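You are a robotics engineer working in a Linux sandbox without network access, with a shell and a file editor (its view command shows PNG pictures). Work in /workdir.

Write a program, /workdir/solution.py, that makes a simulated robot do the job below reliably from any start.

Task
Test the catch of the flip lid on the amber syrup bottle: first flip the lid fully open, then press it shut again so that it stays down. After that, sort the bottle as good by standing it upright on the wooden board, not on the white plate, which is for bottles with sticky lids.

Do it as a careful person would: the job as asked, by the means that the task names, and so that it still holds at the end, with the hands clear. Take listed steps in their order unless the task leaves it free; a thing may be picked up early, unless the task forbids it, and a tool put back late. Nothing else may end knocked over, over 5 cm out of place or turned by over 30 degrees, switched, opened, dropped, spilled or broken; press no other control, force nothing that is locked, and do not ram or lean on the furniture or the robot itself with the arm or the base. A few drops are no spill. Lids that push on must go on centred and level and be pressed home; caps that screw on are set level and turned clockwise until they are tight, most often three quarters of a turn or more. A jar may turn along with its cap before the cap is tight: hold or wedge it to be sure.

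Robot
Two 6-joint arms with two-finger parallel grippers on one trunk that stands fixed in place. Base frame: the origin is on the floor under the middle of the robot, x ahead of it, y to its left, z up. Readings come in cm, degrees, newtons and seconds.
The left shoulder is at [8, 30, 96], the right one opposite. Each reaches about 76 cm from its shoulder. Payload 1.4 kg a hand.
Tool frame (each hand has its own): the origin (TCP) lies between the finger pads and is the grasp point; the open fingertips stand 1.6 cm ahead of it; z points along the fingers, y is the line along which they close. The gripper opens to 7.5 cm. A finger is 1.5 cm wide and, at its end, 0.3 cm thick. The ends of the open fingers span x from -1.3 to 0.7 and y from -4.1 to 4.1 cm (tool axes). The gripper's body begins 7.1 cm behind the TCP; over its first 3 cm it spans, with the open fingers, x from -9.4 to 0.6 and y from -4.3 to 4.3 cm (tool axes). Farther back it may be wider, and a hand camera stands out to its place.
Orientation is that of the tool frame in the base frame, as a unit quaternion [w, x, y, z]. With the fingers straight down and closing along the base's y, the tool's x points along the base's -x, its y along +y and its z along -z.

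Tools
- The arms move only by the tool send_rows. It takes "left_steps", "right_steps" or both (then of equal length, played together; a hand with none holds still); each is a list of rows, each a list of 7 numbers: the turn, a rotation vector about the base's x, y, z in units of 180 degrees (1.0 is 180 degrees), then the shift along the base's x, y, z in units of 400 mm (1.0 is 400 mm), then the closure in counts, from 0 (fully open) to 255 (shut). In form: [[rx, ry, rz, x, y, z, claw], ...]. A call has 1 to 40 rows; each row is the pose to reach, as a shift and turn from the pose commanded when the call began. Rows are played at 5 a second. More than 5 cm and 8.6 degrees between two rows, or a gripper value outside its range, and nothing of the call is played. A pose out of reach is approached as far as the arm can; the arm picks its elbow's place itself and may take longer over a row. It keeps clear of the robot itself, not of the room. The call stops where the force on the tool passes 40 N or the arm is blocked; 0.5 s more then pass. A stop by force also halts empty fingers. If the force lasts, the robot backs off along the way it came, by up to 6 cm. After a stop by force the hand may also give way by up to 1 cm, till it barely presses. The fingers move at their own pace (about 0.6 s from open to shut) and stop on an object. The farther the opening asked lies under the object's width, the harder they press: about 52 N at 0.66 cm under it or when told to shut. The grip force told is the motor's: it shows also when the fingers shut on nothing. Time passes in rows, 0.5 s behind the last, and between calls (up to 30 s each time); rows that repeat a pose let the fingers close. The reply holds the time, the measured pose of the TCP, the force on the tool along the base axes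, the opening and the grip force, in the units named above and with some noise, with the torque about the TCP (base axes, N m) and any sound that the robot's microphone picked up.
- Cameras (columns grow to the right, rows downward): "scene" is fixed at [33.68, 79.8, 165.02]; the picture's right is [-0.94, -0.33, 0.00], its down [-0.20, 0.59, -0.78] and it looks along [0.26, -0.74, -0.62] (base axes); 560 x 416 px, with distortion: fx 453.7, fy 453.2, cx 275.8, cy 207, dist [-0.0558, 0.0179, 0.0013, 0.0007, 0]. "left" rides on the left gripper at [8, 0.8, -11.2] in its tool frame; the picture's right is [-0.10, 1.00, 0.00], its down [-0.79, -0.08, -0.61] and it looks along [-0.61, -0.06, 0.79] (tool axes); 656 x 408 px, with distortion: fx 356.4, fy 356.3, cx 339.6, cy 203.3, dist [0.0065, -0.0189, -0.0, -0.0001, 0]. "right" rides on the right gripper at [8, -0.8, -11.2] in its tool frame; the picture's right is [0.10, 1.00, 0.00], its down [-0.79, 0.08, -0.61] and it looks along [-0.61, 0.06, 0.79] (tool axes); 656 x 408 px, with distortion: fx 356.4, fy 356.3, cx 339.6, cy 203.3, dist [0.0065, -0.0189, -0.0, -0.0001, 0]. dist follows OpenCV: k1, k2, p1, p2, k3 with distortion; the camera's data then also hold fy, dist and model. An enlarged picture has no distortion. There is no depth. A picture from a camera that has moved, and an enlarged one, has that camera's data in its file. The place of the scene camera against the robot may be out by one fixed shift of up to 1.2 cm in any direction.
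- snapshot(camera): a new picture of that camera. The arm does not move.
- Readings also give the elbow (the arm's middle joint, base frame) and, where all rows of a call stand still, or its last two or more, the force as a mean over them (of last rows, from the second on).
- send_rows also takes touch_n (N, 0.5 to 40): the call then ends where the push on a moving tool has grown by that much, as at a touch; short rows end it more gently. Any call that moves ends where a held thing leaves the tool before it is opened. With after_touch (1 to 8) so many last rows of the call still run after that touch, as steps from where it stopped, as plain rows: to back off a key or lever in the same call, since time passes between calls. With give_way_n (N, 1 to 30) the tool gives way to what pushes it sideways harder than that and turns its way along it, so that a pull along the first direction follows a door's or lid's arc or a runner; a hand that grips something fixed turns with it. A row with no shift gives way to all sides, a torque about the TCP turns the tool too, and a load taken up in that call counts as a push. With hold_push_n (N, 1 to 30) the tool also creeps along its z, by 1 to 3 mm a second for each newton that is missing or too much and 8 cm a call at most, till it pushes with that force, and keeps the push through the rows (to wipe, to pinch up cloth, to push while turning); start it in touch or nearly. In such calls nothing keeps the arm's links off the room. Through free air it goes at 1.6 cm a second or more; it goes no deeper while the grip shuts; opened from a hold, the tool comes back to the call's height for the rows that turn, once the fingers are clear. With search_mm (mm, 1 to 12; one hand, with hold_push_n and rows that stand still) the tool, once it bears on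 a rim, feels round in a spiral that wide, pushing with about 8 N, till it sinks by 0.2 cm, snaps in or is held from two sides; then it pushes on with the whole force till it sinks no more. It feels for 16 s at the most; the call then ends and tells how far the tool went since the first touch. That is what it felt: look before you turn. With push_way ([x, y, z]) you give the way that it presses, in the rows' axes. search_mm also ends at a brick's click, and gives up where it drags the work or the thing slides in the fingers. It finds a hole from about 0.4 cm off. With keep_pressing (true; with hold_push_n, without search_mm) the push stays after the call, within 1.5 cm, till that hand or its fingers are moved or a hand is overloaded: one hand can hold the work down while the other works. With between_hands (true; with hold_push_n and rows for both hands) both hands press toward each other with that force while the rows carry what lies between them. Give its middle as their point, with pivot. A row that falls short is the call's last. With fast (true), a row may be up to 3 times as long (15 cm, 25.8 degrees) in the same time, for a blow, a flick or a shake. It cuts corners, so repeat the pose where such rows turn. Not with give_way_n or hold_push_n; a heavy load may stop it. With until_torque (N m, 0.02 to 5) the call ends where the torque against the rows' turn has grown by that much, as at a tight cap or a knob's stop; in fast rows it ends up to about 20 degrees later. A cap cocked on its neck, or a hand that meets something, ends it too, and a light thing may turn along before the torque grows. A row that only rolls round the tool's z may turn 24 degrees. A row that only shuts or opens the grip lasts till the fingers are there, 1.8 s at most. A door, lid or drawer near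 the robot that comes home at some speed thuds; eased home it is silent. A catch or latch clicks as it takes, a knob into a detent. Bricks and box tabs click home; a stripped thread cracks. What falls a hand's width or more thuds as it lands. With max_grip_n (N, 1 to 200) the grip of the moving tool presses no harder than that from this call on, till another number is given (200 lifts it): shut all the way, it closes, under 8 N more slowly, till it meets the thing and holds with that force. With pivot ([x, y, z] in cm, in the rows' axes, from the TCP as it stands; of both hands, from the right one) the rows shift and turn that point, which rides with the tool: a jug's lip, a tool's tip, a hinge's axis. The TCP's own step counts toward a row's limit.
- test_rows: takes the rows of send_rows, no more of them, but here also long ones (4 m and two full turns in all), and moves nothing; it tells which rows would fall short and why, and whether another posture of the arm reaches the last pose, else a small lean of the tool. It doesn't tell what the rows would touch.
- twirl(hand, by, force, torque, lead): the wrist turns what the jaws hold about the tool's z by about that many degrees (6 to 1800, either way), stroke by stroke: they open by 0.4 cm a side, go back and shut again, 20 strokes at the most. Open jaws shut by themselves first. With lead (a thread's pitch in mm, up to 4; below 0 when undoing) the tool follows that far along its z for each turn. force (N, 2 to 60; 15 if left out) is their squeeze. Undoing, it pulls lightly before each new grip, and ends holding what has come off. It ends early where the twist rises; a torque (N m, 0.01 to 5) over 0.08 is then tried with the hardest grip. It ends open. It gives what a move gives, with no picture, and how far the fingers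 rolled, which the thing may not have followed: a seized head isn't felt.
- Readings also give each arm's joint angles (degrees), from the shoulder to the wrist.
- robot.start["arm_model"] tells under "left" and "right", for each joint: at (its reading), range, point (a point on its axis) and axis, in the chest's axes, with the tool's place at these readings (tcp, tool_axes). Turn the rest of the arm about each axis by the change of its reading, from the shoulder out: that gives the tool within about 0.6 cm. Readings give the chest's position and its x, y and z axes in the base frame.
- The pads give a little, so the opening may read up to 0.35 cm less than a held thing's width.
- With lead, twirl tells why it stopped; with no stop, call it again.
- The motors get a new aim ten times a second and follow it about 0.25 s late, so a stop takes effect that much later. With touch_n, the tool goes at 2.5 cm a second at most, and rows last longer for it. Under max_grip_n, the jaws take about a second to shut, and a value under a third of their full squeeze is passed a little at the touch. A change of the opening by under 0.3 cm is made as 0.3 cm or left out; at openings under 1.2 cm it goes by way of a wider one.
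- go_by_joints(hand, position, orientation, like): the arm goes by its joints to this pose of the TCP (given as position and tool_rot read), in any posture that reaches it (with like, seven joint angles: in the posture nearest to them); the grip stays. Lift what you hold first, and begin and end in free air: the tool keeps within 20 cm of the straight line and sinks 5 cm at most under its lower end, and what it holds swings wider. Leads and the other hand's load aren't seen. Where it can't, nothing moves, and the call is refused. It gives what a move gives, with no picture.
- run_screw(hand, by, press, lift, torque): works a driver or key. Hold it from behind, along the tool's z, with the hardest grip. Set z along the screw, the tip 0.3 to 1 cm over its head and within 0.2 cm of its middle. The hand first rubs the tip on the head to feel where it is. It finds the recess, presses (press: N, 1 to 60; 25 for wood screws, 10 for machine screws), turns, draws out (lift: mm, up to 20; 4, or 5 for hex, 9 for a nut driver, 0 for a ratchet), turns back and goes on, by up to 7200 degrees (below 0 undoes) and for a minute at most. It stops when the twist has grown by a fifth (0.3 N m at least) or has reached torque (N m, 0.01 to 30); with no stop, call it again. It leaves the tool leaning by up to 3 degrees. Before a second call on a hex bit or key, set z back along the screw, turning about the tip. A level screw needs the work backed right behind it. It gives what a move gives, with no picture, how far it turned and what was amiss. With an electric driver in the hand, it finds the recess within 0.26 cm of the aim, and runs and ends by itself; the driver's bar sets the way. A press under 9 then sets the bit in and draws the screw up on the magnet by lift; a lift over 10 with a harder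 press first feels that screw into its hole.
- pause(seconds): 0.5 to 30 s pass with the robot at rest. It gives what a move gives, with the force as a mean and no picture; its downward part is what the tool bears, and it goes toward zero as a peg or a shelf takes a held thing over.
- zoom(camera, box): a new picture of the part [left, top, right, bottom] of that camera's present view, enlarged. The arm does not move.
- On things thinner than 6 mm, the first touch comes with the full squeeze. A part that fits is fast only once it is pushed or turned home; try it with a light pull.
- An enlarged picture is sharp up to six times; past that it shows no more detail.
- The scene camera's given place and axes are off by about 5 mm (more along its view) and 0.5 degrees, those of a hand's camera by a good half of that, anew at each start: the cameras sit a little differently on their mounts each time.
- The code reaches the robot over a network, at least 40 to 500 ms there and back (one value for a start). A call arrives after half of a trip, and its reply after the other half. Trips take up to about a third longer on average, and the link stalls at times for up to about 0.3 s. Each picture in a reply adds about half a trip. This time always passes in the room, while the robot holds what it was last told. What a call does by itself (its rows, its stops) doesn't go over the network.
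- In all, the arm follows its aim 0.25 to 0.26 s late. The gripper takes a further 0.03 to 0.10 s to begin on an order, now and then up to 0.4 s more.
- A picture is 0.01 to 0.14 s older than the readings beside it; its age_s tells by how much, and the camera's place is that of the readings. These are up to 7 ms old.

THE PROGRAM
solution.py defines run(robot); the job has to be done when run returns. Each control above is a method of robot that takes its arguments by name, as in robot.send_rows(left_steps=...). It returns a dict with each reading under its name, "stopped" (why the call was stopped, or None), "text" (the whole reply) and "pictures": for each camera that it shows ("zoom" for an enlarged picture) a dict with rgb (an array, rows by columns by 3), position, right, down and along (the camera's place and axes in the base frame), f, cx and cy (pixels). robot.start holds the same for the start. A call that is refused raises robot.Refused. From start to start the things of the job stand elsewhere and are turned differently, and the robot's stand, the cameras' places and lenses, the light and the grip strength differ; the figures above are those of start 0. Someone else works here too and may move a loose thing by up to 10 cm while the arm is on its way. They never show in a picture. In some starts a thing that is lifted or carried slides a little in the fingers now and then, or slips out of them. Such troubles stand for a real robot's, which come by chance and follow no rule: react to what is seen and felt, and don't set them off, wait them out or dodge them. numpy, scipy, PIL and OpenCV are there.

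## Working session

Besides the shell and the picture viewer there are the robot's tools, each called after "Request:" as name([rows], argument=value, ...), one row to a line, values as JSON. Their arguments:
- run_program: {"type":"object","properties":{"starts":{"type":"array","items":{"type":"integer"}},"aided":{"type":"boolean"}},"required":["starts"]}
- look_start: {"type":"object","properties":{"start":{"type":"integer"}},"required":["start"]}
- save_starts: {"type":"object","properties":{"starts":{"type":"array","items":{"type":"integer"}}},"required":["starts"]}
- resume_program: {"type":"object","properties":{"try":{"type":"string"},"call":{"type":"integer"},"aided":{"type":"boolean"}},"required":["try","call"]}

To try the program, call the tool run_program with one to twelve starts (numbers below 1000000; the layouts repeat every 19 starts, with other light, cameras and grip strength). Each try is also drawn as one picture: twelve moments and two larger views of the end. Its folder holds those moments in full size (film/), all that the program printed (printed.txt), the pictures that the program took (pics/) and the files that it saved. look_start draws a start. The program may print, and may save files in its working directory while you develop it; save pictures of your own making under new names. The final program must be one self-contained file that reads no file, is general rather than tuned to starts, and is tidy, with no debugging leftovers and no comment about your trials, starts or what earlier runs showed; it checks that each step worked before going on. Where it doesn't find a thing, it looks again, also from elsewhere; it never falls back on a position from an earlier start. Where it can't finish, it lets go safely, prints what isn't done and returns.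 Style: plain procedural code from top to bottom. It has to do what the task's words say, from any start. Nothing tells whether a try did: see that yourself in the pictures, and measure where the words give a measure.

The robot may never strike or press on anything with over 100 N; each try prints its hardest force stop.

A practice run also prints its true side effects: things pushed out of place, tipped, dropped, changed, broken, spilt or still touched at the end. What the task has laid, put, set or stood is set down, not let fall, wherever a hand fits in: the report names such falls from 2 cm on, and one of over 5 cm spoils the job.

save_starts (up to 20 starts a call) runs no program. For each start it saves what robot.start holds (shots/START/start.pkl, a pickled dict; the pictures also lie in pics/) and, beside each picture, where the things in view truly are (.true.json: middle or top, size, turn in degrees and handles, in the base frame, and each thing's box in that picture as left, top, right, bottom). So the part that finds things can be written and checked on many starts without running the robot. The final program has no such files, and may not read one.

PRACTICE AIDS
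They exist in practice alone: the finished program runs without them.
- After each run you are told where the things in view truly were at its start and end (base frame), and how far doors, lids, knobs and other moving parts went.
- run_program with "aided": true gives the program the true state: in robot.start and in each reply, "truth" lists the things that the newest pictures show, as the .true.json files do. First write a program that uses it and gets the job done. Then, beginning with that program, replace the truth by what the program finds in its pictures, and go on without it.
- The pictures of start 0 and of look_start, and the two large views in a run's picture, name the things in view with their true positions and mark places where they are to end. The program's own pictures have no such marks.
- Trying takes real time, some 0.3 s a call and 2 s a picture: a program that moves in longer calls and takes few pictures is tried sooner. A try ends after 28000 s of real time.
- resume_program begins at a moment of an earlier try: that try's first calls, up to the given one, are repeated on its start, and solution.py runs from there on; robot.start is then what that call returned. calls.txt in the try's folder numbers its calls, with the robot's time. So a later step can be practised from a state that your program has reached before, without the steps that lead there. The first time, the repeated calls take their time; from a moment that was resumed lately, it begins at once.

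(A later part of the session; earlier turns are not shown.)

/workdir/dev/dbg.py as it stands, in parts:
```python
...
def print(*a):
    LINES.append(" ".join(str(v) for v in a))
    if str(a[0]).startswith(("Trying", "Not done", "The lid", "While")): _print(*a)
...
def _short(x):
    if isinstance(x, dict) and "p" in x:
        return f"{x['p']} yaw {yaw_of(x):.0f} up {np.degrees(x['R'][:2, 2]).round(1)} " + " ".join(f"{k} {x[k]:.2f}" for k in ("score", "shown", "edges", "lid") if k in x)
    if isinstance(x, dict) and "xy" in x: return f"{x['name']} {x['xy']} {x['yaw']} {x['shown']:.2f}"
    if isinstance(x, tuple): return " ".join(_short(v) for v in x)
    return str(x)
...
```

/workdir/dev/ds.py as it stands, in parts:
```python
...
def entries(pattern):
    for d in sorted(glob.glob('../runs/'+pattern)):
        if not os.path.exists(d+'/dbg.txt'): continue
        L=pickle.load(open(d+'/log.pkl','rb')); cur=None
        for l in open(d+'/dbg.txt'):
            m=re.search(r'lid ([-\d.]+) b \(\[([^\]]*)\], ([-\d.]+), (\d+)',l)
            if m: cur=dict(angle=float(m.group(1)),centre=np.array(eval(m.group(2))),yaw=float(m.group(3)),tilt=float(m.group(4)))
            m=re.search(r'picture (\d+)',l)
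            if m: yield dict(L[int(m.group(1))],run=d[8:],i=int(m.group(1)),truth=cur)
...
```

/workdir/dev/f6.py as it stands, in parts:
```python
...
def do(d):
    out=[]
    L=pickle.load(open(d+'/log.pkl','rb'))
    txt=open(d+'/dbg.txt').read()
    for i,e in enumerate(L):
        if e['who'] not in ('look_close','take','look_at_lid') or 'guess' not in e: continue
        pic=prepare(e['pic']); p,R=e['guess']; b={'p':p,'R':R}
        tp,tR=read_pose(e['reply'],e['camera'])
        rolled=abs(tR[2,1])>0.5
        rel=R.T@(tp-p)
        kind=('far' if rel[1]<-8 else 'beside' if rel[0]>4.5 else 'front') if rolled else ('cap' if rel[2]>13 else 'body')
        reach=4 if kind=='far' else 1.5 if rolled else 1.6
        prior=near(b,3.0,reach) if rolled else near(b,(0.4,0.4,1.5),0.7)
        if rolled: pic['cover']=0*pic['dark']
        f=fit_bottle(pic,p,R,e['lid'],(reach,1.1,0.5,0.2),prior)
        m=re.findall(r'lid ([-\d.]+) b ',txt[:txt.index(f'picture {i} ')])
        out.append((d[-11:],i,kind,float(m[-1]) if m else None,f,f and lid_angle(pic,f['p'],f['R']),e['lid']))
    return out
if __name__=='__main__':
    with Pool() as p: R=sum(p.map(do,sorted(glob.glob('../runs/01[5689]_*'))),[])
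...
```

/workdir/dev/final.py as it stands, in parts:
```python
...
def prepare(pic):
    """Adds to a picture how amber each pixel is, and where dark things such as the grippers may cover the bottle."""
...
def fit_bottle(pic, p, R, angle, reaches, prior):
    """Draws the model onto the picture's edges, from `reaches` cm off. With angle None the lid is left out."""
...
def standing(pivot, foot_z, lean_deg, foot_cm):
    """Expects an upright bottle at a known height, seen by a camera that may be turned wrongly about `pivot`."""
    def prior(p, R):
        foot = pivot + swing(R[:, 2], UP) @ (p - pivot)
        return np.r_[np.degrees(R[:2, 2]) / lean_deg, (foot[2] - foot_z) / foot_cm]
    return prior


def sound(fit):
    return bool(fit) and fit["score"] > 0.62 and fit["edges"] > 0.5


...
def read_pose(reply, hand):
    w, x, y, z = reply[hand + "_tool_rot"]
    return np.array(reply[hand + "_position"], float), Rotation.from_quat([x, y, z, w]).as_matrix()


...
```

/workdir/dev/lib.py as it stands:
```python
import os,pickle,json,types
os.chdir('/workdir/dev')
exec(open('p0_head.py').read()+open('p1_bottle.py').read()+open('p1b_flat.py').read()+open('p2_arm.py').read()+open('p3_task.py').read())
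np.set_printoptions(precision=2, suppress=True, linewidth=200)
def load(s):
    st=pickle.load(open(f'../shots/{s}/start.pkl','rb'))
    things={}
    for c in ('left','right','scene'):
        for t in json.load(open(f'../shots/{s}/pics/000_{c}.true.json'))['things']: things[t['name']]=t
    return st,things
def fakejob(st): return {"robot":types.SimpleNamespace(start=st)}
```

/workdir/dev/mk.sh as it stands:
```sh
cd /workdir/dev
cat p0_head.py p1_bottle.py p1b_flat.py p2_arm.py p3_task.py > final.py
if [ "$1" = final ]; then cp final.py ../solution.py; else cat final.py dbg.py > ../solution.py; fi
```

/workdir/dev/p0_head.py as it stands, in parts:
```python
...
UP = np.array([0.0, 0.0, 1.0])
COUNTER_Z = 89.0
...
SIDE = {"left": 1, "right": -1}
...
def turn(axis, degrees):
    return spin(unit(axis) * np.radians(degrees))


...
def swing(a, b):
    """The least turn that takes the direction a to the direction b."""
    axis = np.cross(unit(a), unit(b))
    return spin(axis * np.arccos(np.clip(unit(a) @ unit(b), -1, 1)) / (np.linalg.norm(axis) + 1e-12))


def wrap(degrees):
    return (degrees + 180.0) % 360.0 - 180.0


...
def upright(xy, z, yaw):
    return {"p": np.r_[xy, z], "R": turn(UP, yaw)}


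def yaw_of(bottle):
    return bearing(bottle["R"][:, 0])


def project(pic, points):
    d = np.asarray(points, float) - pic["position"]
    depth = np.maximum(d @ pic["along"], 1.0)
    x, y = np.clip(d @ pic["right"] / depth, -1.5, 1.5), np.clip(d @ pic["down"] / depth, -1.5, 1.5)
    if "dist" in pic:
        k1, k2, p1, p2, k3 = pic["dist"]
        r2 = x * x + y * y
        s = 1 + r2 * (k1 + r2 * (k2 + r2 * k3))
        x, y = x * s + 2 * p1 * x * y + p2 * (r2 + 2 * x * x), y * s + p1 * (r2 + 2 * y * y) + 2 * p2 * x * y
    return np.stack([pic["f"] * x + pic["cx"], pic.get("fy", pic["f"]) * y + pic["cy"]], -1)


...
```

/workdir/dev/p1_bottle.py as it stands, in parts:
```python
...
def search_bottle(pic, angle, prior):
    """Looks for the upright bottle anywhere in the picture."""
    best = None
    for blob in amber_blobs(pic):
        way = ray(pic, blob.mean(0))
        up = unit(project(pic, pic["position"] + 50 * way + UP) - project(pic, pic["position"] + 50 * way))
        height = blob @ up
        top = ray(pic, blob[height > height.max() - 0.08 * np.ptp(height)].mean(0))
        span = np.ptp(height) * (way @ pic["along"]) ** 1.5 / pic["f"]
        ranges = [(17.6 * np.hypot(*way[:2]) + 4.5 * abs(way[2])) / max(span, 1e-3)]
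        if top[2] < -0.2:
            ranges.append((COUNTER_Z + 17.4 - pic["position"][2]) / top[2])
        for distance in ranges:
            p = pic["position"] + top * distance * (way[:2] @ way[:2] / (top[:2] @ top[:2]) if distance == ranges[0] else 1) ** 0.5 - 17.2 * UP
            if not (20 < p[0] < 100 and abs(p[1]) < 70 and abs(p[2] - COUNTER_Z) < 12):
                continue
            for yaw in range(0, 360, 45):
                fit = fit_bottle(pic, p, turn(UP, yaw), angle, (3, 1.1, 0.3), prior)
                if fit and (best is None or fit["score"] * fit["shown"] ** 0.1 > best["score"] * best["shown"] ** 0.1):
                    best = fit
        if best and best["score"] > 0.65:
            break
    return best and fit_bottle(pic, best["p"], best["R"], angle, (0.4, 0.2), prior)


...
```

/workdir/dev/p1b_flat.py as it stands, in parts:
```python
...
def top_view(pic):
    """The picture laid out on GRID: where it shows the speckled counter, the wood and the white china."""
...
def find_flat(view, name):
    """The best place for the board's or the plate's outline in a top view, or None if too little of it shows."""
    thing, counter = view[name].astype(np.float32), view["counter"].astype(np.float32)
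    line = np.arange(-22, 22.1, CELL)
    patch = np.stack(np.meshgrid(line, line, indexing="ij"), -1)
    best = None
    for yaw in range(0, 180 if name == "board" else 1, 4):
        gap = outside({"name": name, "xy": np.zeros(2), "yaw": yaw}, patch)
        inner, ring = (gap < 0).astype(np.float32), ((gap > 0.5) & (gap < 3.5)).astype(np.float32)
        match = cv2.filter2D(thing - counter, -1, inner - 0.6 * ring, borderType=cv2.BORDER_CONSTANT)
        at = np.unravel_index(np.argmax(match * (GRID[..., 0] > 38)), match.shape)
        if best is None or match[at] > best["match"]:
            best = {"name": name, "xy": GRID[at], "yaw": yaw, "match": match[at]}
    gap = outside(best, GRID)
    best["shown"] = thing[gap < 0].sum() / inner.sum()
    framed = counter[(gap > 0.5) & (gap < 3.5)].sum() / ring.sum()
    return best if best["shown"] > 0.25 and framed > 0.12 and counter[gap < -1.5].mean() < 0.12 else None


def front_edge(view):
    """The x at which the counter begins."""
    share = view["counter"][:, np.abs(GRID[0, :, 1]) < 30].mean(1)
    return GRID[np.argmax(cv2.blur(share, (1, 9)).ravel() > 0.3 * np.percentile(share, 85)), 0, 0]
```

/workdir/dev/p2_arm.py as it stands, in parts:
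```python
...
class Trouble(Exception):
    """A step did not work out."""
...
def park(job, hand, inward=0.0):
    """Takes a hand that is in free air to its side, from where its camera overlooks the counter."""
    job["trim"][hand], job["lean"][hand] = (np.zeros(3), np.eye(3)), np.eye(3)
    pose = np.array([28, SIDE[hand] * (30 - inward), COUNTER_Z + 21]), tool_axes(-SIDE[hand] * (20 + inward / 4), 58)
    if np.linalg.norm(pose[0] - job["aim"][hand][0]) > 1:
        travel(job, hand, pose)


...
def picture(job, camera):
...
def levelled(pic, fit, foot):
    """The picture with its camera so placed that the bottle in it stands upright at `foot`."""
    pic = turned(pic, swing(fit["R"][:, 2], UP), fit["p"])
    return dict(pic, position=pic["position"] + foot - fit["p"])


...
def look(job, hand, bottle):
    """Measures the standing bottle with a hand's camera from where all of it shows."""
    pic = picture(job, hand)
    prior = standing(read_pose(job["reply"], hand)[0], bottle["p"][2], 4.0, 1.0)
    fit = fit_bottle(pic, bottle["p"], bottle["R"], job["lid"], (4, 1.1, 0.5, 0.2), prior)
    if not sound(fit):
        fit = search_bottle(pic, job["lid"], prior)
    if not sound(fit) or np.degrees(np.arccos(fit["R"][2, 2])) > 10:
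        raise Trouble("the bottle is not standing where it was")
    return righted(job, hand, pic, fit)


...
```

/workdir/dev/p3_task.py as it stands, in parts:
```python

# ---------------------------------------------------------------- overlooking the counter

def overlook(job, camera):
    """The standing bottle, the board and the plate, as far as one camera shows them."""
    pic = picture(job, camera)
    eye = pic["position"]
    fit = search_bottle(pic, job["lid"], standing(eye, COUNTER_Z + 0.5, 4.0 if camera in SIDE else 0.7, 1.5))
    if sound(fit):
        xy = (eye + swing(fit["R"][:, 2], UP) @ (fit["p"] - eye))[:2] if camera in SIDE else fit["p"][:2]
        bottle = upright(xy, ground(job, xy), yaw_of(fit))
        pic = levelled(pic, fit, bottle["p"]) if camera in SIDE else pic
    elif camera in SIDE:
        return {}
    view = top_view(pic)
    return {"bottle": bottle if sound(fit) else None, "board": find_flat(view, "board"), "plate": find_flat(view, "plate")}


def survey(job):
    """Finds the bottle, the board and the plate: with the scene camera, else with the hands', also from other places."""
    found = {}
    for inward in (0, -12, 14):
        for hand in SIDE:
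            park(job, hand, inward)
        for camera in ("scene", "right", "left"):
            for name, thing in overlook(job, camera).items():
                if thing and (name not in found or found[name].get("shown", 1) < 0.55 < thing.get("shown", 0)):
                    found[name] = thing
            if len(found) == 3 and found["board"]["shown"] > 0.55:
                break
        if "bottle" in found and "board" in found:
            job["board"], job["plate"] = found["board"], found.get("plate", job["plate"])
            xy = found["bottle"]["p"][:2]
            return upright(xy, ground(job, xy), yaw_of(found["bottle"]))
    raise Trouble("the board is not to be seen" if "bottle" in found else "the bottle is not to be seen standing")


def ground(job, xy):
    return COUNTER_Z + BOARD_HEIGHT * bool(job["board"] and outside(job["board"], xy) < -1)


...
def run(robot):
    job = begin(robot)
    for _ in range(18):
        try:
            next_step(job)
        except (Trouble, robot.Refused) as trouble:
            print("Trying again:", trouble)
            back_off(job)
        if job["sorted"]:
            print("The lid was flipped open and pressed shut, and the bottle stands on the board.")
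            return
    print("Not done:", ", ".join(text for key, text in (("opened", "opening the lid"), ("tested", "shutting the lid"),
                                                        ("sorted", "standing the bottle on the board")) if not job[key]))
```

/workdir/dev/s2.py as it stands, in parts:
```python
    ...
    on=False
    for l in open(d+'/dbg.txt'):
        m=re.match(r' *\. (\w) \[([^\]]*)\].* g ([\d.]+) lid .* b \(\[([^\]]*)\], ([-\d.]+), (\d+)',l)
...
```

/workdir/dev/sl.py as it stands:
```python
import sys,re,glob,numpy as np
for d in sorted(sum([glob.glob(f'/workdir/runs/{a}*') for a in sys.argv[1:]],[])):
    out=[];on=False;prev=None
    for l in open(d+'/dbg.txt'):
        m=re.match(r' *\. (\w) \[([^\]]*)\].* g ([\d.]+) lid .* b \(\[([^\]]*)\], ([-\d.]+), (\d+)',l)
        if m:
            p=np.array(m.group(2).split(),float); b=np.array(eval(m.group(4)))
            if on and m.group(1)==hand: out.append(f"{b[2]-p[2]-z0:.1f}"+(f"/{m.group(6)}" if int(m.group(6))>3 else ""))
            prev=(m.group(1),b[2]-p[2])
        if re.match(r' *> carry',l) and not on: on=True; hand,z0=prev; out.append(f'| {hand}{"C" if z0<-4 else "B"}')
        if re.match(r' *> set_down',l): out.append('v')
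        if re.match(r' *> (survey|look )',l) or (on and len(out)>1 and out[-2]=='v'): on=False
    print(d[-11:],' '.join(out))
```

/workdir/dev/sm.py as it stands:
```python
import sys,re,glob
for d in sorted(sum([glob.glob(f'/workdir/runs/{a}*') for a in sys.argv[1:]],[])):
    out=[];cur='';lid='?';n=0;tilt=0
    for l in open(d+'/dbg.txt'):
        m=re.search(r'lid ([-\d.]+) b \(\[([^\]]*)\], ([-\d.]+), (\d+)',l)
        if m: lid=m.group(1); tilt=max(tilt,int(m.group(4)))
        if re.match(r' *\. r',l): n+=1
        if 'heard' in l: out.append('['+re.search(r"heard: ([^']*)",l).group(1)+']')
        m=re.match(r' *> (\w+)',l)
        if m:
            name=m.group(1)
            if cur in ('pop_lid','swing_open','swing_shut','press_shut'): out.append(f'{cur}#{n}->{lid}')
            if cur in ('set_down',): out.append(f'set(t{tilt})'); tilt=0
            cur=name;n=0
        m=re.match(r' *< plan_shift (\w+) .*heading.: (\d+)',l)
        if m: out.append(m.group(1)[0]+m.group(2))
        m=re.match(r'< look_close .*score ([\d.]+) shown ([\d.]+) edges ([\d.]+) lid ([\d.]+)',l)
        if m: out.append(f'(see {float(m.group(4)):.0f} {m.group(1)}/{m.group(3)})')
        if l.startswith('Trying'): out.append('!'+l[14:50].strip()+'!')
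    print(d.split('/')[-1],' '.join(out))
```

View /workdir/w/m.png

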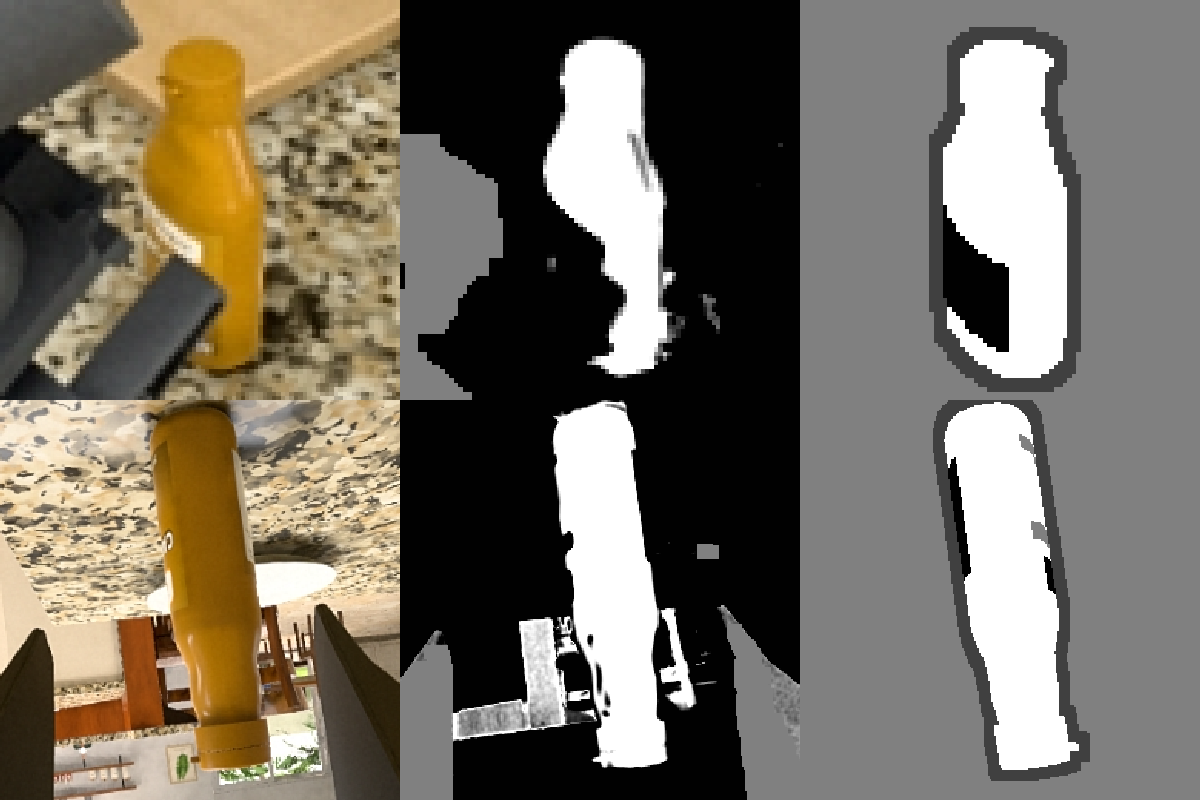

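```bash
cd /workdir/dev; cat > f8.py <<'E'
from lib import *
import glob,sys,re
from multiprocessing import Pool
def truth_at(txt,i):
    m=re.findall(r'lid ([-\d.]+) b \(\[([^\]]*)\], ([-\d.]+), (\d+)',txt[:txt.index(f'picture {i} ')])
    return m and (float(m[-1][0]),np.array(eval(m[-1][1])),float(m[-1][2]),int(m[-1][3]))
def do(d):
    out=[]
    L=pickle.load(open(d+'/log.pkl','rb')); txt=open(d+'/dbg.txt').read()
    for i,e in enumerate(L):
        t=truth_at(txt,i)
        if not t or t[3]>3 or not e['fit']: continue
        f=e['fit']
        if e['who']=='look':
            pic=prepare(e['pic']); prior=standing(read_pose(e['reply'],e['camera'])[0],t[1][2]-8.3,4.0,1.0)
            R=f['R'] if abs(wrap(yaw_of(f)-t[2]))<90 else f['R']@turn(UP,180)
            g=[fit_bottle(pic,e['guess'][0],turn(UP,t[2]+a),e['lid'],(4,1.1,0.5,0.2),prior) for a in (0,180)]
            out.append(('look',d[-11:],i,[x and (float(x['score']),float(x['edges']),wrap(yaw_of(x)-t[2])) for x in g]))
        elif e['who']=='overlook':
            eye=e['pic']['position']
            xy=(eye+swing(f['R'][:,2],UP)@(f['p']-eye))[:2] if e['camera']!='scene' else f['p'][:2]
            out.append((e['camera'],d[-11:],i,sound(f),float(f['score']),float(f['shown']),float(f['edges']),np.linalg.norm(xy-t[1][:2]),wrap(yaw_of(f)-t[2])))
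    return out
if __name__=='__main__':
    with Pool() as p: R=sum(p.map(do,sorted(glob.glob('../runs/01[4569]_*')+glob.glob('../runs/02*'))),[])
    pickle.dump(R,open('../w/f8.pkl','wb'))
    Lk=[r for r in R if r[0]=='look' and r[3][0] and r[3][1]]
    m=np.array([r[3][0][0]-r[3][1][0] for r in Lk]); print('look margins',len(m),np.percentile(m,[0,1,5,25,50]))
    for r,x in zip(Lk,m):
        if x<0.03: print('  ',r[1],r[2],np.array(r[3]).ravel())
    for cam in ('scene','right','left'):
        S=[r for r in R if r[0]==cam and r[3]]; a=np.array([r[4:] for r in S])
        print(cam,len(S),'unsound',sum(r[0]==cam and not r[3] for r in R),'score',np.percentile(a[:,0],[0,5,25,50]),'pos',np.percentile(a[:,3],[50,90,100]),'yaw',np.percentile(abs(a[:,4]),[50,90]))
        for r in S:
            if (abs(r[8])>10 or r[7]>4) and 'start69' not in r[1]: print('  ',r[1],r[2],np.array(r[4:]))
E
OMP_NUM_THREADS=1 python3 f8.py
```

```text
look margins 361 [0.01 0.02 0.05 0.07 0.1 ]
   015_start24 23 [   0.85    0.69   -0.46    0.82    0.54 -176.98]
   015_start38 16 [   0.82    0.63   -3.44    0.8     0.58 -168.7 ]
   016_start49 13 [   0.83    0.55   -6.36    0.82    0.55 -177.98]
   016_start49 21 [   0.84    0.56   -8.61    0.83    0.57 -174.62]
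   019_start54 1 [  -0.58    0.23  -13.14   -0.61    0.18 -177.96]
scene 205 unsound 68 score [0.62 0.67 0.73 0.8 ] pos [0.96 1.8  2.74] yaw [1.07 3.45]
   019_start58 21 [  0.62   0.44   0.51   2.24 -35.66]
right 43 unsound 9 score [0.68 0.75 0.86 0.88] pos [0.94 2.3  3.71] yaw [2.28 3.51]
left 98 unsound 21 score [0.79 0.82 0.85 0.86] pos [2.72 3.27 4.89] yaw [2.2  4.57]
   019_start58 51 [ 0.86  0.54  0.67  4.89 10.24]
```

```bash
cd /workdir/dev; python3 - <<'E'
s=open('p2_arm.py').read()
old='''    fit = fit_bottle(pic, bottle["p"], bottle["R"], job["lid"], (4, 1.1, 0.5, 0.2), prior)
    if not sound(fit):
        fit = search_bottle(pic, job["lid"], prior)
'''
new='''    fit, other_way = (fit_bottle(pic, bottle["p"], bottle["R"] @ turn(UP, yaw), job["lid"], (4, 1.1, 0.5, 0.2), prior)
                      for yaw in (0, 180))
    if not sound(fit) or other_way and other_way["score"] > fit["score"] + 0.01:
        fit = search_bottle(pic, job["lid"], prior)
'''
assert old in s
s=s.replace(old,new)
open('p2_arm.py','w').write(s)
s=open('p1_bottle.py').read()
old='''    return best and fit_bottle(pic, best["p"], best["R"], angle, (0.4, 0.2), prior)
'''
assert old in s
s=open('p3_task.py').read()
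old=s[s.index('def overlook('):s.index('def ground(')]
new='''def overlook(job, camera):
    """The standing bottle, the board and the plate, as far as one camera shows them."""
    pic = picture(job, camera)
    eye, bottle = pic["position"], None
    fit = search_bottle(pic, job["lid"], standing(eye, COUNTER_Z + 0.5, 4.0 if camera in SIDE else 0.7, 1.5))
    if sound(fit):
        xy = (eye + swing(fit["R"][:, 2], UP) @ (fit["p"] - eye))[:2] if camera in SIDE else fit["p"][:2]
        bottle = dict(upright(xy, ground(job, xy), yaw_of(fit)), sure=fit["score"] > 0.76 and fit["shown"] > 0.8)
        pic = levelled(pic, fit, bottle["p"]) if camera in SIDE else pic
    elif camera in SIDE:
        return {}
    view = top_view(pic)
    return {"bottle": bottle, "board": find_flat(view, "board"), "plate": find_flat(view, "plate")}


def survey(job):
    """Finds the bottle, the board and the plate: with the scene camera, else with the hands', also from other places."""
    found = {}
    for inward in (0, -12, 14):
        for hand in SIDE:
            park(job, hand, inward)
        for camera in ("scene", "right", "left"):
            for name, thing in overlook(job, camera).items():
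                if thing and (name not in found or thing["sure"] and not found[name]["sure"]):
                    found[name] = thing
            if len(found) == 3 and found["bottle"]["sure"] and found["board"]["sure"]:
                break
        if "bottle" in found and "board" in found:
            job["board"], job["plate"] = found["board"], found.get("plate", job["plate"])
            xy = found["bottle"]["p"][:2]
            return upright(xy, ground(job, xy), yaw_of(found["bottle"]))
    raise Trouble("the board is not to be seen" if "bottle" in found else "the bottle is not to be seen standing")


'''
s=s.replace(old,new)
open('p3_task.py','w').write(s)
s=open('p1b_flat.py').read()
old=s[s.index('    best["shown"] = '):s.index('def front_edge')]
new='''    shown = thing[gap < 0].sum() / inner.sum()
    framed = counter[(gap > 0.5) & (gap < 3.5)].sum() / ring.sum()
    return dict(best, sure=shown > 0.55) if shown > 0.25 and framed > 0.12 and counter[gap < -1.5].mean() < 0.12 else None


'''
s=s.replace(old,new)
open('p1b_flat.py','w').write(s)
s=open('dbg.py').read()
s=s.replace("{x['yaw']} {x['shown']:.2f}","{x['yaw']} {x['sure']}")
open('dbg.py','w').write(s)
E
cat > f9.py <<'E'
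from f8 import *
def do2(d):
    out=[]
    L=pickle.load(open(d+'/log.pkl','rb')); txt=open(d+'/dbg.txt').read()
    for i,e in enumerate(L):
        t=truth_at(txt,i)
        if not t or t[3]>3 or e['who']!='look': continue
        pic=prepare(e['pic']); prior=standing(read_pose(e['reply'],e['camera'])[0],t[1][2]-8.3,4.0,1.0)
        f=search_bottle(pic,e['lid'],prior)
        out.append((d[-11:],i,sound(f),f and round(float(f['score']),2),f and round(wrap(yaw_of(f)-t[2]))))
    return out
if __name__=='__main__':
    with Pool() as p: R=sum(p.map(do2,sorted(glob.glob('../runs/020*')+glob.glob('../runs/016*'))),[])
    print(len(R),[r for r in R if not r[2] or abs(r[4])>9])
E
time OMP_NUM_THREADS=1 python3 f9.py
```

```text
141 [('016_start49', 16, np.False_, 0.62, 2), ('016_start49', 21, np.True_, 0.84, -177)]
real	0m59.195s
user	1m49.546s
sys	0m0.957s
```

```bash
cd /workdir/dev; python3 - <<'E'
s=open('p2_arm.py').read()
old='''    if not sound(fit) or other_way and other_way["score"] > fit["score"] + 0.01:
        fit = search_bottle(pic, job["lid"], prior)
'''
new='''    if fit and other_way and other_way["score"] > fit["score"] + 0.01:
        fit = other_way
    if not sound(fit):
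        fit = search_bottle(pic, job["lid"], prior)
'''
assert old in s
open('p2_arm.py','w').write(s.replace(old,new))
s=open('p3_task.py').read()
s=s.replace('for _ in range(18):','for _ in range(24):')
open('p3_task.py','w').write(s)
E
python3 sm.py 020 | grep -v start69 | sed 's/(see [0-9]* [0-9.\/]*)//g' | cut -c1-220; python3 sl.py 020 | grep -v start69 | cut -c1-200; python3 s2.py | sed 's/np.float64//g'; bash mk.sh; python3 -m py_compile ../solution.py && echo ok
```

```text
020_start65 l0 set(t1)    pop_lid#14->65.7  swing_open#10->150.0  swing_shut#5->4.1 [click] press_shut#9->-0.0  set(t3)
020_start66 l0 set(t5)    pop_lid#16->90.2  swing_open#10->150.0  swing_shut#5->4.8 [click] press_shut#10->-0.0  set(t5)
020_start67 l0 set(t4)    pop_lid#15->85.6  swing_open#10->150.0  swing_shut#5->5.1 [click] press_shut#10->-0.0  set(t3)
020_start68 r90 set(t2)    pop_lid#14->70.0  swing_open#10->150.0  swing_shut#5->5.1 [click] press_shut#9->-0.0  set(t5)
020_start70 r0 set(t3) l0 set(t3)    pop_lid#15->85.1  swing_open#10->150.0  swing_shut#5->4.1 [click] press_shut#9->-0.0  set(t5)
020_start71 r256 set(t5) r180 set(t4) r90 set(t2)    pop_lid#16->100.6  swing_open#10->150.0  swing_shut#5->5.2 [click] press_shut#12->-0.0  set(t5)
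020_start72 l270 set(t3) l0 set(t2)    pop_lid#14->64.3  swing_open#11->150.0  swing_shut#5->4.7 [click] press_shut#9->-0.0  set(t3)
020_start73 l0 set(t4)    pop_lid#13->81.7  swing_open#11->150.0  swing_shut#6->4.9 [click] press_shut#10->-0.0  set(t3)
020_start74 l180 set(t3) r180 set(t3) l76 set(t2)    pop_lid#13->59.6  swing_open#9->150.0  swing_shut#5->4.7 [click] press_shut#9->-0.0  set(t2)
020_start75 l0 set(t3)    pop_lid#13->49.3  swing_open#9->150.0  swing_shut#5->4.5 [click] press_shut#9->-0.0  set(t2)
020_start76 r0 set(t3) l0 set(t3)    pop_lid#17->117.3  swing_open#10->150.0  swing_shut#5->5.1 [click] press_shut#12->-0.0  !the bottle has slid in the fingers! set(t3)
020_start65 | lB -0.2 -0.1 -0.1 -0.3 -0.2 v -0.1 | lB -0.2 -0.1 -0.2 -0.1 -0.1 -0.1 -0.1 0.0 0.1 0.0 0.1 0.0 0.1 0.1 0.1 v 0.2
020_start66 | lB -0.1 -0.1 -0.1 -0.3 -0.1 -0.1 -0.1 -0.1 -0.1 0.0/4 0.1/4 v 0.3/5 | lB -0.1 -0.1 -0.1 -0.0 -0.1 -0.0 0.0 0.0 -0.1 -0.0 -0.1/4 -0.2 v 0.1/4
020_start67 | lB -0.2 -0.2 -0.1 v 0.0 | lB -0.2 -0.2 -0.2 -0.2 -0.2 -0.3 -0.3 -0.3 v -0.0
020_start68 | rC -0.1 -0.1 -0.3 -0.3 -0.4 -0.4 v -0.1 | lB -0.2 -0.2 -0.2 -0.1 -0.1 0.0 0.0 0.1 0.1 0.2 0.4 v 0.7/4
020_start70 | rB -0.2 -0.2 -0.2 -0.3 -0.1 -0.2 -0.1 0.2 v 0.4 | lB -0.2 -0.2 -0.1 -0.2 0.1 0.3 v -1.5 | lB -0.2 -0.2 -0.2 -0.8 -0.8 -0.8 -0.8 -0.9 -0.9/4 -0.8/5 -0.9/5 -0.9/5 v -0.6/4
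020_start71 | rC -0.1 0.0 0.0 -0.1/4 -0.2/5 v 0.0/5 | rB -0.0 0.0 0.0 -0.0 -0.3/4 v -0.2 | rC -0.1 -0.0 v 0.2 | lB -0.2 -0.2 -0.4 -0.4 -0.5 -0.6 -0.8 -0.8/4 -0.7/5 -0.9/4 v -0.5/5
020_start72 | lC -0.2 -0.2 -0.2 -0.8 -0.8 -0.6 -0.3 v -0.1 | lB -0.2 -0.2 -0.7 -0.6 -0.6 -0.3 v -0.0 | lB -0.2 -0.3 -0.2 -0.3 -0.2 -0.2 -0.2 -0.2 -0.2 -0.2 v 0.2
020_start73 | lB -0.2 -0.2 -0.1 -0.2 -0.2 -0.2/4 -0.1 -0.0 v 0.1 | lB -0.1 -0.5 -0.5 -0.6 -0.5 -0.5 -0.4 -1.2 -1.2 -1.1 -1.2 -1.8 v -1.4
020_start74 | lB -0.2 -0.2 -0.1 -0.2 -0.2 -0.2 -0.2 0.2 v 0.2 | rB -0.1 -0.1 0.1 0.2 v 0.3 | lC -0.1 -0.1 -0.1 0.0 v 0.2 | lB -0.2 -0.1 -0.1 -0.2 -0.1 -0.1 -0.0 -0.0 -0.0 -0.0 0.0 v 0.2
020_start75 | lB -0.2 -0.2 -0.2 -0.3 -0.4 -0.4 -0.3 -0.1 v 0.0 | lB -0.3 -0.2 -0.2 -0.2 -0.2 -0.2 -0.2 -0.1 -0.2 -0.1 -0.1 -0.2 v 0.1
020_start76 | rB -0.1 -0.1 -0.1 -0.2 -0.2 -0.1 -0.3 -0.6 -0.5 -1.0 v -0.9 | lB -0.1 -0.0 0.0 0.0 -0.4 v -0.2 | lB -5.1 -5.0 -5.0 -5.1 -5.1 -6.2 -14.6 -12.3 | lB -0.1 -0.1 -0.1 -0.1 -0.5 -0.3 -0.3 -0.3
[((0.8), (-0.06)), ((0.9), (-0.06)), ((0.9), (-0.02)), ((1.0), (0.0)), ((1.1), (-0.03)), ((1.1), (-0.02)), ((1.1), (0.0)), ((1.2), (-0.03)), ((1.2), (0.0)), ((1.3), (-0.03)), ((1.3), (-0.02)), ((1.4), (0.0)), ((1.5), (0.0)), ((1.8), (-0.05)), ((2.9), (-0.26)), ((3.2), (-0.34)), ((3.4), (-0.33)), ((3.8), (-0.68)), ((4.8), (-0.64)), ((4.8), (0.0)), ((5.1), (-0.56)), ((5.2), (-0.51)), ((5.9), (-0.56)), ((6.0), (-0.66)), ((6.2), (-0.56)), ((6.3), (-0.56))]
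[((0.9), '016_start49'), ((1.1), '020_start70'), ((1.2), '016_start49'), ((1.2), '020_start70'), ((1.3), '019_start64'), ((1.4), '016_start14'), ((1.5), '016_start14'), ((1.5), '016_start34'), ((1.5), '016_start34'), ((1.5), '020_start70'), ((1.5), '020_start73'), ((1.5), '020_start74'), ((1.6), '/016_start7'), ((1.6), '016_start49')] 85
pop levels [(0, 6), (1, 7), (2, 2), (3, 16), (4, 10), (5, 24), (6, 11), (7, 8)] press levels [(1, 9), (2, 13), (3, 18), (4, 12), (5, 10), (6, 7), (7, 1)]
ok
```

Request:
run_program(starts=[69,77,78,79,80,81,82,83,84,85,86,87], aided=true)

```text
start 69: the program ran to its end; ended at 246 s after 142 calls; force stops 0; side effects: none; picture: runs/021_start69/film.png
truly, at the start (base frame, cm): cane syrup bottle flip lid middle [62.3, -13.5, 106.1], turned to -0.0 degrees (shut 0.0, open 150.0); cane syrup bottle middle [62.3, -13.5, 97.3], turned -31.0 degrees; cutting board middle [56.6, 24.5, 90.1], turned 107.0 degrees; side plate middle [55.0, -34.0, 90.0], turned 0.0 degrees; dish cabinet drawer middle [54.2, 2.5, 76.2], slid to 0.0 (shut 0.0, open 39.0)
truly, at the end (base frame, cm): cane syrup bottle flip lid middle [55.5, 26.3, 108.3], turned to -0.0 degrees (shut 0.0, open 150.0); cane syrup bottle middle [55.5, 26.4, 99.5], turned -5.0 degrees; cutting board middle [56.6, 24.5, 90.1], turned 107.0 degrees; side plate middle [55.0, -34.0, 90.0], turned 0.0 degrees
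truly, parts that move: cane syrup bottle flip lid turns from 0 (shut) to 150 (open) degrees: -0 at the start, -0 to 150 on the way, -0 at the end; dish cabinet drawer slides from 0 (shut) to 390 (open) mm: 0 at the start, 0 to 0 on the way, 0 at the end
Trying again: the bottle stands elsewhere now
The lid was flipped open and pressed shut, and the bottle stands on the board.

start 77: the program ran to its end; ended at 292 s after 177 calls; force stops 0; side effects: none; picture: runs/021_start77/film.png
truly, at the start (base frame, cm): cane syrup bottle flip lid middle [50.7, -11.8, 106.1], turned to -0.0 degrees (shut 0.0, open 150.0); cane syrup bottle middle [50.7, -11.8, 97.3], turned 96.0 degrees; cutting board middle [63.1, 16.4, 90.1], turned -159.0 degrees; side plate middle [57.1, -34.0, 90.0], turned 0.0 degrees; dish cabinet drawer middle [59.2, 2.5, 76.2], slid to 0.0 (shut 0.0, open 39.0)
truly, at the end (base frame, cm): cane syrup bottle flip lid middle [63.7, 17.0, 108.3], turned to -0.0 degrees (shut 0.0, open 150.0); cane syrup bottle middle [63.7, 17.0, 99.5], turned -16.0 degrees; cutting board middle [63.1, 16.4, 90.1], turned -159.0 degrees; side plate middle [57.1, -34.0, 90.0], turned 0.0 degrees
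truly, parts that move: cane syrup bottle flip lid turns from 0 (shut) to 150 (open) degrees: -0 at the start, -0 to 150 on the way, -0 at the end; dish cabinet drawer slides from 0 (shut) to 390 (open) mm: 0 at the start, 0 to 0 on the way, 0 at the end
The lid was flipped open and pressed shut, and the bottle stands on the board.

start 78: the program ran to its end; ended at 215 s after 139 calls; force stops 0; side effects: none; picture: runs/021_start78/film.png
truly, at the start (base frame, cm): cane syrup bottle flip lid middle [48.8, -16.1, 106.1], turned to -0.0 degrees (shut 0.0, open 150.0); cane syrup bottle middle [48.8, -16.1, 97.3], turned -90.0 degrees; cutting board middle [55.1, 18.7, 90.1], turned 132.0 degrees; side plate middle [50.4, -39.0, 90.0], turned 0.0 degrees; dish cabinet drawer middle [54.2, -2.5, 76.2], slid to 0.0 (shut 0.0, open 39.0)
truly, at the end (base frame, cm): cane syrup bottle flip lid middle [54.1, 18.5, 108.3], turned to -0.0 degrees (shut 0.0, open 150.0); cane syrup bottle middle [54.1, 18.6, 99.5], turned -12.0 degrees; cutting board middle [55.1, 18.7, 90.1], turned 132.0 degrees; side plate middle [50.4, -39.0, 90.0], turned 0.0 degrees
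truly, parts that move: cane syrup bottle flip lid turns from 0 (shut) to 150 (open) degrees: -0 at the start, -0 to 150 on the way, -0 at the end; dish cabinet drawer slides from 0 (shut) to 390 (open) mm: 0 at the start, 0 to 0 on the way, 0 at the end
The lid was flipped open and pressed shut, and the bottle stands on the board.

start 79: the program ran to its end; ended at 205 s after 122 calls; force stops 0; side effects: none; picture: runs/021_start79/film.png
truly, at the start (base frame, cm): cane syrup bottle flip lid middle [48.8, -8.9, 106.1], turned to -0.0 degrees (shut 0.0, open 150.0); cane syrup bottle middle [48.8, -8.9, 97.3], turned -102.0 degrees; cutting board middle [68.7, 16.9, 90.1], turned 167.0 degrees; dish cabinet drawer middle [49.2, 2.5, 76.2], slid to 0.0 (shut 0.0, open 39.0); side plate middle [63.1, -34.0, 90.0], turned 0.0 degrees
truly, at the end (base frame, cm): cane syrup bottle flip lid middle [67.8, 16.3, 108.3], turned to -0.0 degrees (shut 0.0, open 150.0); cane syrup bottle middle [67.8, 16.4, 99.5], turned -15.0 degrees; cutting board middle [68.7, 16.9, 90.1], turned 167.0 degrees; side plate middle [63.1, -34.0, 90.0], turned 0.0 degrees
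truly, parts that move: cane syrup bottle flip lid turns from 0 (shut) to 150 (open) degrees: -0 at the start, -0 to 150 on the way, -0 at the end; dish cabinet drawer slides from 0 (shut) to 390 (open) mm: 0 at the start, 0 to 0 on the way, 0 at the end
The lid was flipped open and pressed shut, and the bottle stands on the board.

start 80: the program ran to its end; ended at 223 s after 125 calls; force stops 0; side effects: none; picture: runs/021_start80/film.png
truly, at the start (base frame, cm): cane syrup bottle flip lid middle [43.7, -14.4, 106.1], turned to -0.0 degrees (shut 0.0, open 150.0); cane syrup bottle middle [43.7, -14.4, 97.3], turned -177.0 degrees; cutting board middle [52.9, 22.0, 90.1], turned 93.0 degrees; side plate middle [48.1, -29.0, 90.0], turned 0.0 degrees; dish cabinet drawer middle [49.2, 7.5, 76.2], slid to 0.0 (shut 0.0, open 39.0)
truly, at the end (base frame, cm): cane syrup bottle flip lid middle [51.6, 23.0, 108.3], turned to -0.0 degrees (shut 0.0, open 150.0); cane syrup bottle middle [51.6, 23.1, 99.5], turned -13.0 degrees; cutting board middle [52.9, 22.0, 90.1], turned 93.0 degrees; side plate middle [48.1, -29.0, 90.0], turned 0.0 degrees
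truly, parts that move: cane syrup bottle flip lid turns from 0 (shut) to 150 (open) degrees: -0 at the start, -0 to 150 on the way, -0 at the end; dish cabinet drawer slides from 0 (shut) to 390 (open) mm: 0 at the start, 0 to 0 on the way, 0 at the end
The lid was flipped open and pressed shut, and the bottle stands on the board.

start 81: the program ran to its end; ended at 244 s after 133 calls; force stops 0; side effects: none; picture: runs/021_start81/film.png
truly, at the start (base frame, cm): cane syrup bottle flip lid middle [50.0, 1.3, 106.1], turned to -0.0 degrees (shut 0.0, open 150.0); cane syrup bottle middle [50.0, 1.3, 97.3], turned -99.0 degrees; cutting board middle [59.7, 24.8, 90.1], turned -79.0 degrees; side plate middle [65.0, -23.1, 90.0], turned 0.0 degrees; dish cabinet drawer middle [59.2, 2.5, 76.2], slid to 0.0 (shut 0.0, open 39.0)
truly, at the end (base frame, cm): cane syrup bottle flip lid middle [59.6, 23.4, 108.3], turned to -0.0 degrees (shut 0.0, open 150.0); cane syrup bottle middle [59.6, 23.4, 99.5], turned -7.0 degrees; cutting board middle [59.7, 24.8, 90.1], turned -79.0 degrees; side plate middle [65.0, -23.1, 90.0], turned 0.0 degrees
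truly, parts that move: cane syrup bottle flip lid turns from 0 (shut) to 150 (open) degrees: -0 at the start, -0 to 150 on the way, -0 at the end; dish cabinet drawer slides from 0 (shut) to 390 (open) mm: 0 at the start, 0 to 0 on the way, 0 at the end
The lid was flipped open and pressed shut, and the bottle stands on the board.

start 82: the program ran to its end; ended at 222 s after 129 calls; force stops 0; side effects: none; picture: runs/021_start82/film.png
truly, at the start (base frame, cm): cane syrup bottle flip lid middle [46.7, -11.4, 106.1], turned to -0.0 degrees (shut 0.0, open 150.0); cane syrup bottle middle [46.7, -11.4, 97.3], turned -143.0 degrees; cutting board middle [53.1, 17.6, 90.1], turned 24.0 degrees; side plate middle [60.0, -38.5, 90.0], turned 0.0 degrees; dish cabinet drawer middle [54.2, 2.5, 76.2], slid to 0.0 (shut 0.0, open 39.0)
truly, at the end (base frame, cm): cane syrup bottle flip lid middle [53.5, 17.8, 108.3], turned to -0.0 degrees (shut 0.0, open 150.0); cane syrup bottle middle [53.5, 17.9, 99.5], turned -17.0 degrees; cutting board middle [53.1, 17.6, 90.1], turned 24.0 degrees; side plate middle [60.0, -38.5, 90.0], turned 0.0 degrees
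truly, parts that move: cane syrup bottle flip lid turns from 0 (shut) to 150 (open) degrees: -0 at the start, -0 to 150 on the way, -0 at the end; dish cabinet drawer slides from 0 (shut) to 390 (open) mm: 0 at the start, 0 to 0 on the way, 0 at the end
The lid was flipped open and pressed shut, and the bottle stands on the board.

start 83: the program ran to its end; ended at 419 s after 269 calls; force stops 0; side effects: none; picture: runs/021_start83/film.png
truly, at the start (base frame, cm): cane syrup bottle flip lid middle [66.4, -10.0, 106.1], turned to -0.0 degrees (shut 0.0, open 150.0); cane syrup bottle middle [66.4, -10.0, 97.3], turned 88.0 degrees; cutting board middle [73.1, 15.3, 90.1], turned -39.0 degrees; dish cabinet drawer middle [54.2, 7.5, 76.2], slid to 0.0 (shut 0.0, open 39.0)
truly, at the end (base frame, cm): cane syrup bottle flip lid middle [74.3, 13.5, 108.3], turned to -0.0 degrees (shut 0.0, open 150.0); cane syrup bottle middle [74.3, 13.5, 99.5], turned -15.0 degrees; cutting board middle [73.1, 15.3, 90.1], turned -39.0 degrees
truly, parts that move: cane syrup bottle flip lid turns from 0 (shut) to 150 (open) degrees: -0 at the start, -0 to 150 on the way, -0 at the end; dish cabinet drawer slides from 0 (shut) to 390 (open) mm: 0 at the start, 0 to 0 on the way, 0 at the end
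Trying again: stopped in row 11 (right hand): the held thing left the tool; the commanded pose is now the measured one
Trying again: the bottle has slid in the fingers
Trying again: the bottle has slid in the fingers
Trying again: stopped in row 9 (left hand): the held thing left the tool; the commanded pose is now the measured one
Trying again: stopped in row 9 (left hand): the held thing left the tool; the commanded pose is now the measured one
The lid was flipped open and pressed shut, and the bottle stands on the board.

start 84: the program ran to its end; ended at 285 s after 166 calls; force stops 0; side effects: none; picture: runs/021_start84/film.png
truly, at the start (base frame, cm): cane syrup bottle flip lid middle [54.0, 5.2, 106.1], turned to -0.0 degrees (shut 0.0, open 150.0); cane syrup bottle middle [54.0, 5.2, 97.3], turned -48.0 degrees; cutting board middle [68.2, 35.1, 90.1], turned -1.0 degrees; side plate middle [60.0, -23.7, 90.0], turned 0.0 degrees; dish cabinet drawer middle [54.2, 2.5, 76.2], slid to 0.0 (shut 0.0, open 39.0)
truly, at the end (base frame, cm): cane syrup bottle flip lid middle [70.0, 37.4, 108.3], turned to -0.0 degrees (shut 0.0, open 150.0); cane syrup bottle middle [70.0, 37.4, 99.5], turned 5.0 degrees; cutting board middle [68.2, 35.1, 90.1], turned -1.0 degrees; side plate middle [60.0, -23.7, 90.0], turned 0.0 degrees
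truly, parts that move: cane syrup bottle flip lid turns from 0 (shut) to 150 (open) degrees: -0 at the start, -0 to 150 on the way, -0 at the end; dish cabinet drawer slides from 0 (shut) to 390 (open) mm: 0 at the start, 0 to 0 on the way, 0 at the end
Trying again: the bottle has slid in the fingers
The lid was flipped open and pressed shut, and the bottle stands on the board.

start 85: the program ran to its end; ended at 209 s after 134 calls; force stops 0; side effects: none; picture: runs/021_start85/film.png
truly, at the start (base frame, cm): cane syrup bottle flip lid middle [66.3, -0.1, 106.1], turned to -0.0 degrees (shut 0.0, open 150.0); cane syrup bottle middle [66.3, -0.1, 97.3], turned -29.0 degrees; cutting board middle [68.0, 25.8, 90.1], turned 64.0 degrees; side plate middle [60.0, -25.1, 90.0], turned 0.0 degrees; dish cabinet drawer middle [54.2, 7.5, 76.2], slid to 0.0 (shut 0.0, open 39.0)
truly, at the end (base frame, cm): cane syrup bottle flip lid middle [67.0, 24.5, 108.3], turned to -0.0 degrees (shut 0.0, open 150.0); cane syrup bottle middle [67.0, 24.6, 99.5], turned -5.0 degrees; cutting board middle [68.0, 25.8, 90.1], turned 64.0 degrees; side plate middle [60.0, -25.1, 90.0], turned 0.0 degrees
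truly, parts that move: cane syrup bottle flip lid turns from 0 (shut) to 150 (open) degrees: -0 at the start, -0 to 150 on the way, -0 at the end; dish cabinet drawer slides from 0 (shut) to 390 (open) mm: 0 at the start, 0 to 0 on the way, 0 at the end
The lid was flipped open and pressed shut, and the bottle stands on the board.

start 86: the program ran to its end; ended at 273 s after 132 calls; force stops 0; side effects: none; picture: runs/021_start86/film.png
truly, at the start (base frame, cm): cane syrup bottle flip lid middle [45.5, -2.6, 106.1], turned to -0.0 degrees (shut 0.0, open 150.0); cane syrup bottle middle [45.5, -2.6, 97.3], turned -20.0 degrees; cutting board middle [53.9, 22.4, 90.1], turned -58.0 degrees; side plate middle [60.0, -20.7, 90.0], turned 0.0 degrees; dish cabinet drawer middle [54.2, 2.5, 76.2], slid to 0.0 (shut 0.0, open 39.0)
truly, at the end (base frame, cm): cane syrup bottle flip lid middle [52.4, 23.3, 108.3], turned to -0.0 degrees (shut 0.0, open 150.0); cane syrup bottle middle [52.4, 23.4, 99.5], turned -3.0 degrees; cutting board middle [53.9, 22.4, 90.1], turned -58.0 degrees; side plate middle [60.0, -20.7, 90.0], turned 0.0 degrees
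truly, parts that move: cane syrup bottle flip lid turns from 0 (shut) to 150 (open) degrees: -0 at the start, -0 to 150 on the way, -0 at the end; dish cabinet drawer slides from 0 (shut) to 390 (open) mm: 0 at the start, 0 to 0 on the way, 0 at the end
The lid was flipped open and pressed shut, and the bottle stands on the board.

start 87: the program ran to its end; ended at 262 s after 158 calls; force stops 0; side effects: none; picture: runs/021_start87/film.png
truly, at the start (base frame, cm): cane syrup bottle flip lid middle [57.9, -20.5, 106.1], turned to -0.0 degrees (shut 0.0, open 150.0); cane syrup bottle middle [57.9, -20.5, 97.3], turned -49.0 degrees; cutting board middle [58.6, 7.6, 90.1], turned -85.0 degrees; side plate middle [55.3, -39.0, 90.0], turned 0.0 degrees; dish cabinet drawer middle [54.2, -2.5, 76.2], slid to 0.0 (shut 0.0, open 39.0)
truly, at the end (base frame, cm): cane syrup bottle flip lid middle [60.1, 7.0, 108.3], turned to -0.0 degrees (shut 0.0, open 150.0); cane syrup bottle middle [60.1, 7.1, 99.5], turned -21.0 degrees; cutting board middle [58.6, 7.6, 90.1], turned -85.0 degrees; side plate middle [55.3, -39.0, 90.0], turned 0.0 degrees
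truly, parts that move: cane syrup bottle flip lid turns from 0 (shut) to 150 (open) degrees: -0 at the start, -0 to 150 on the way, -0 at the end; dish cabinet drawer slides from 0 (shut) to 390 (open) mm: 0 at the start, 0 to 0 on the way, 0 at the end
Trying again: the bottle has slid in the fingers
The lid was flipped open and pressed shut, and the bottle stands on the board.
```

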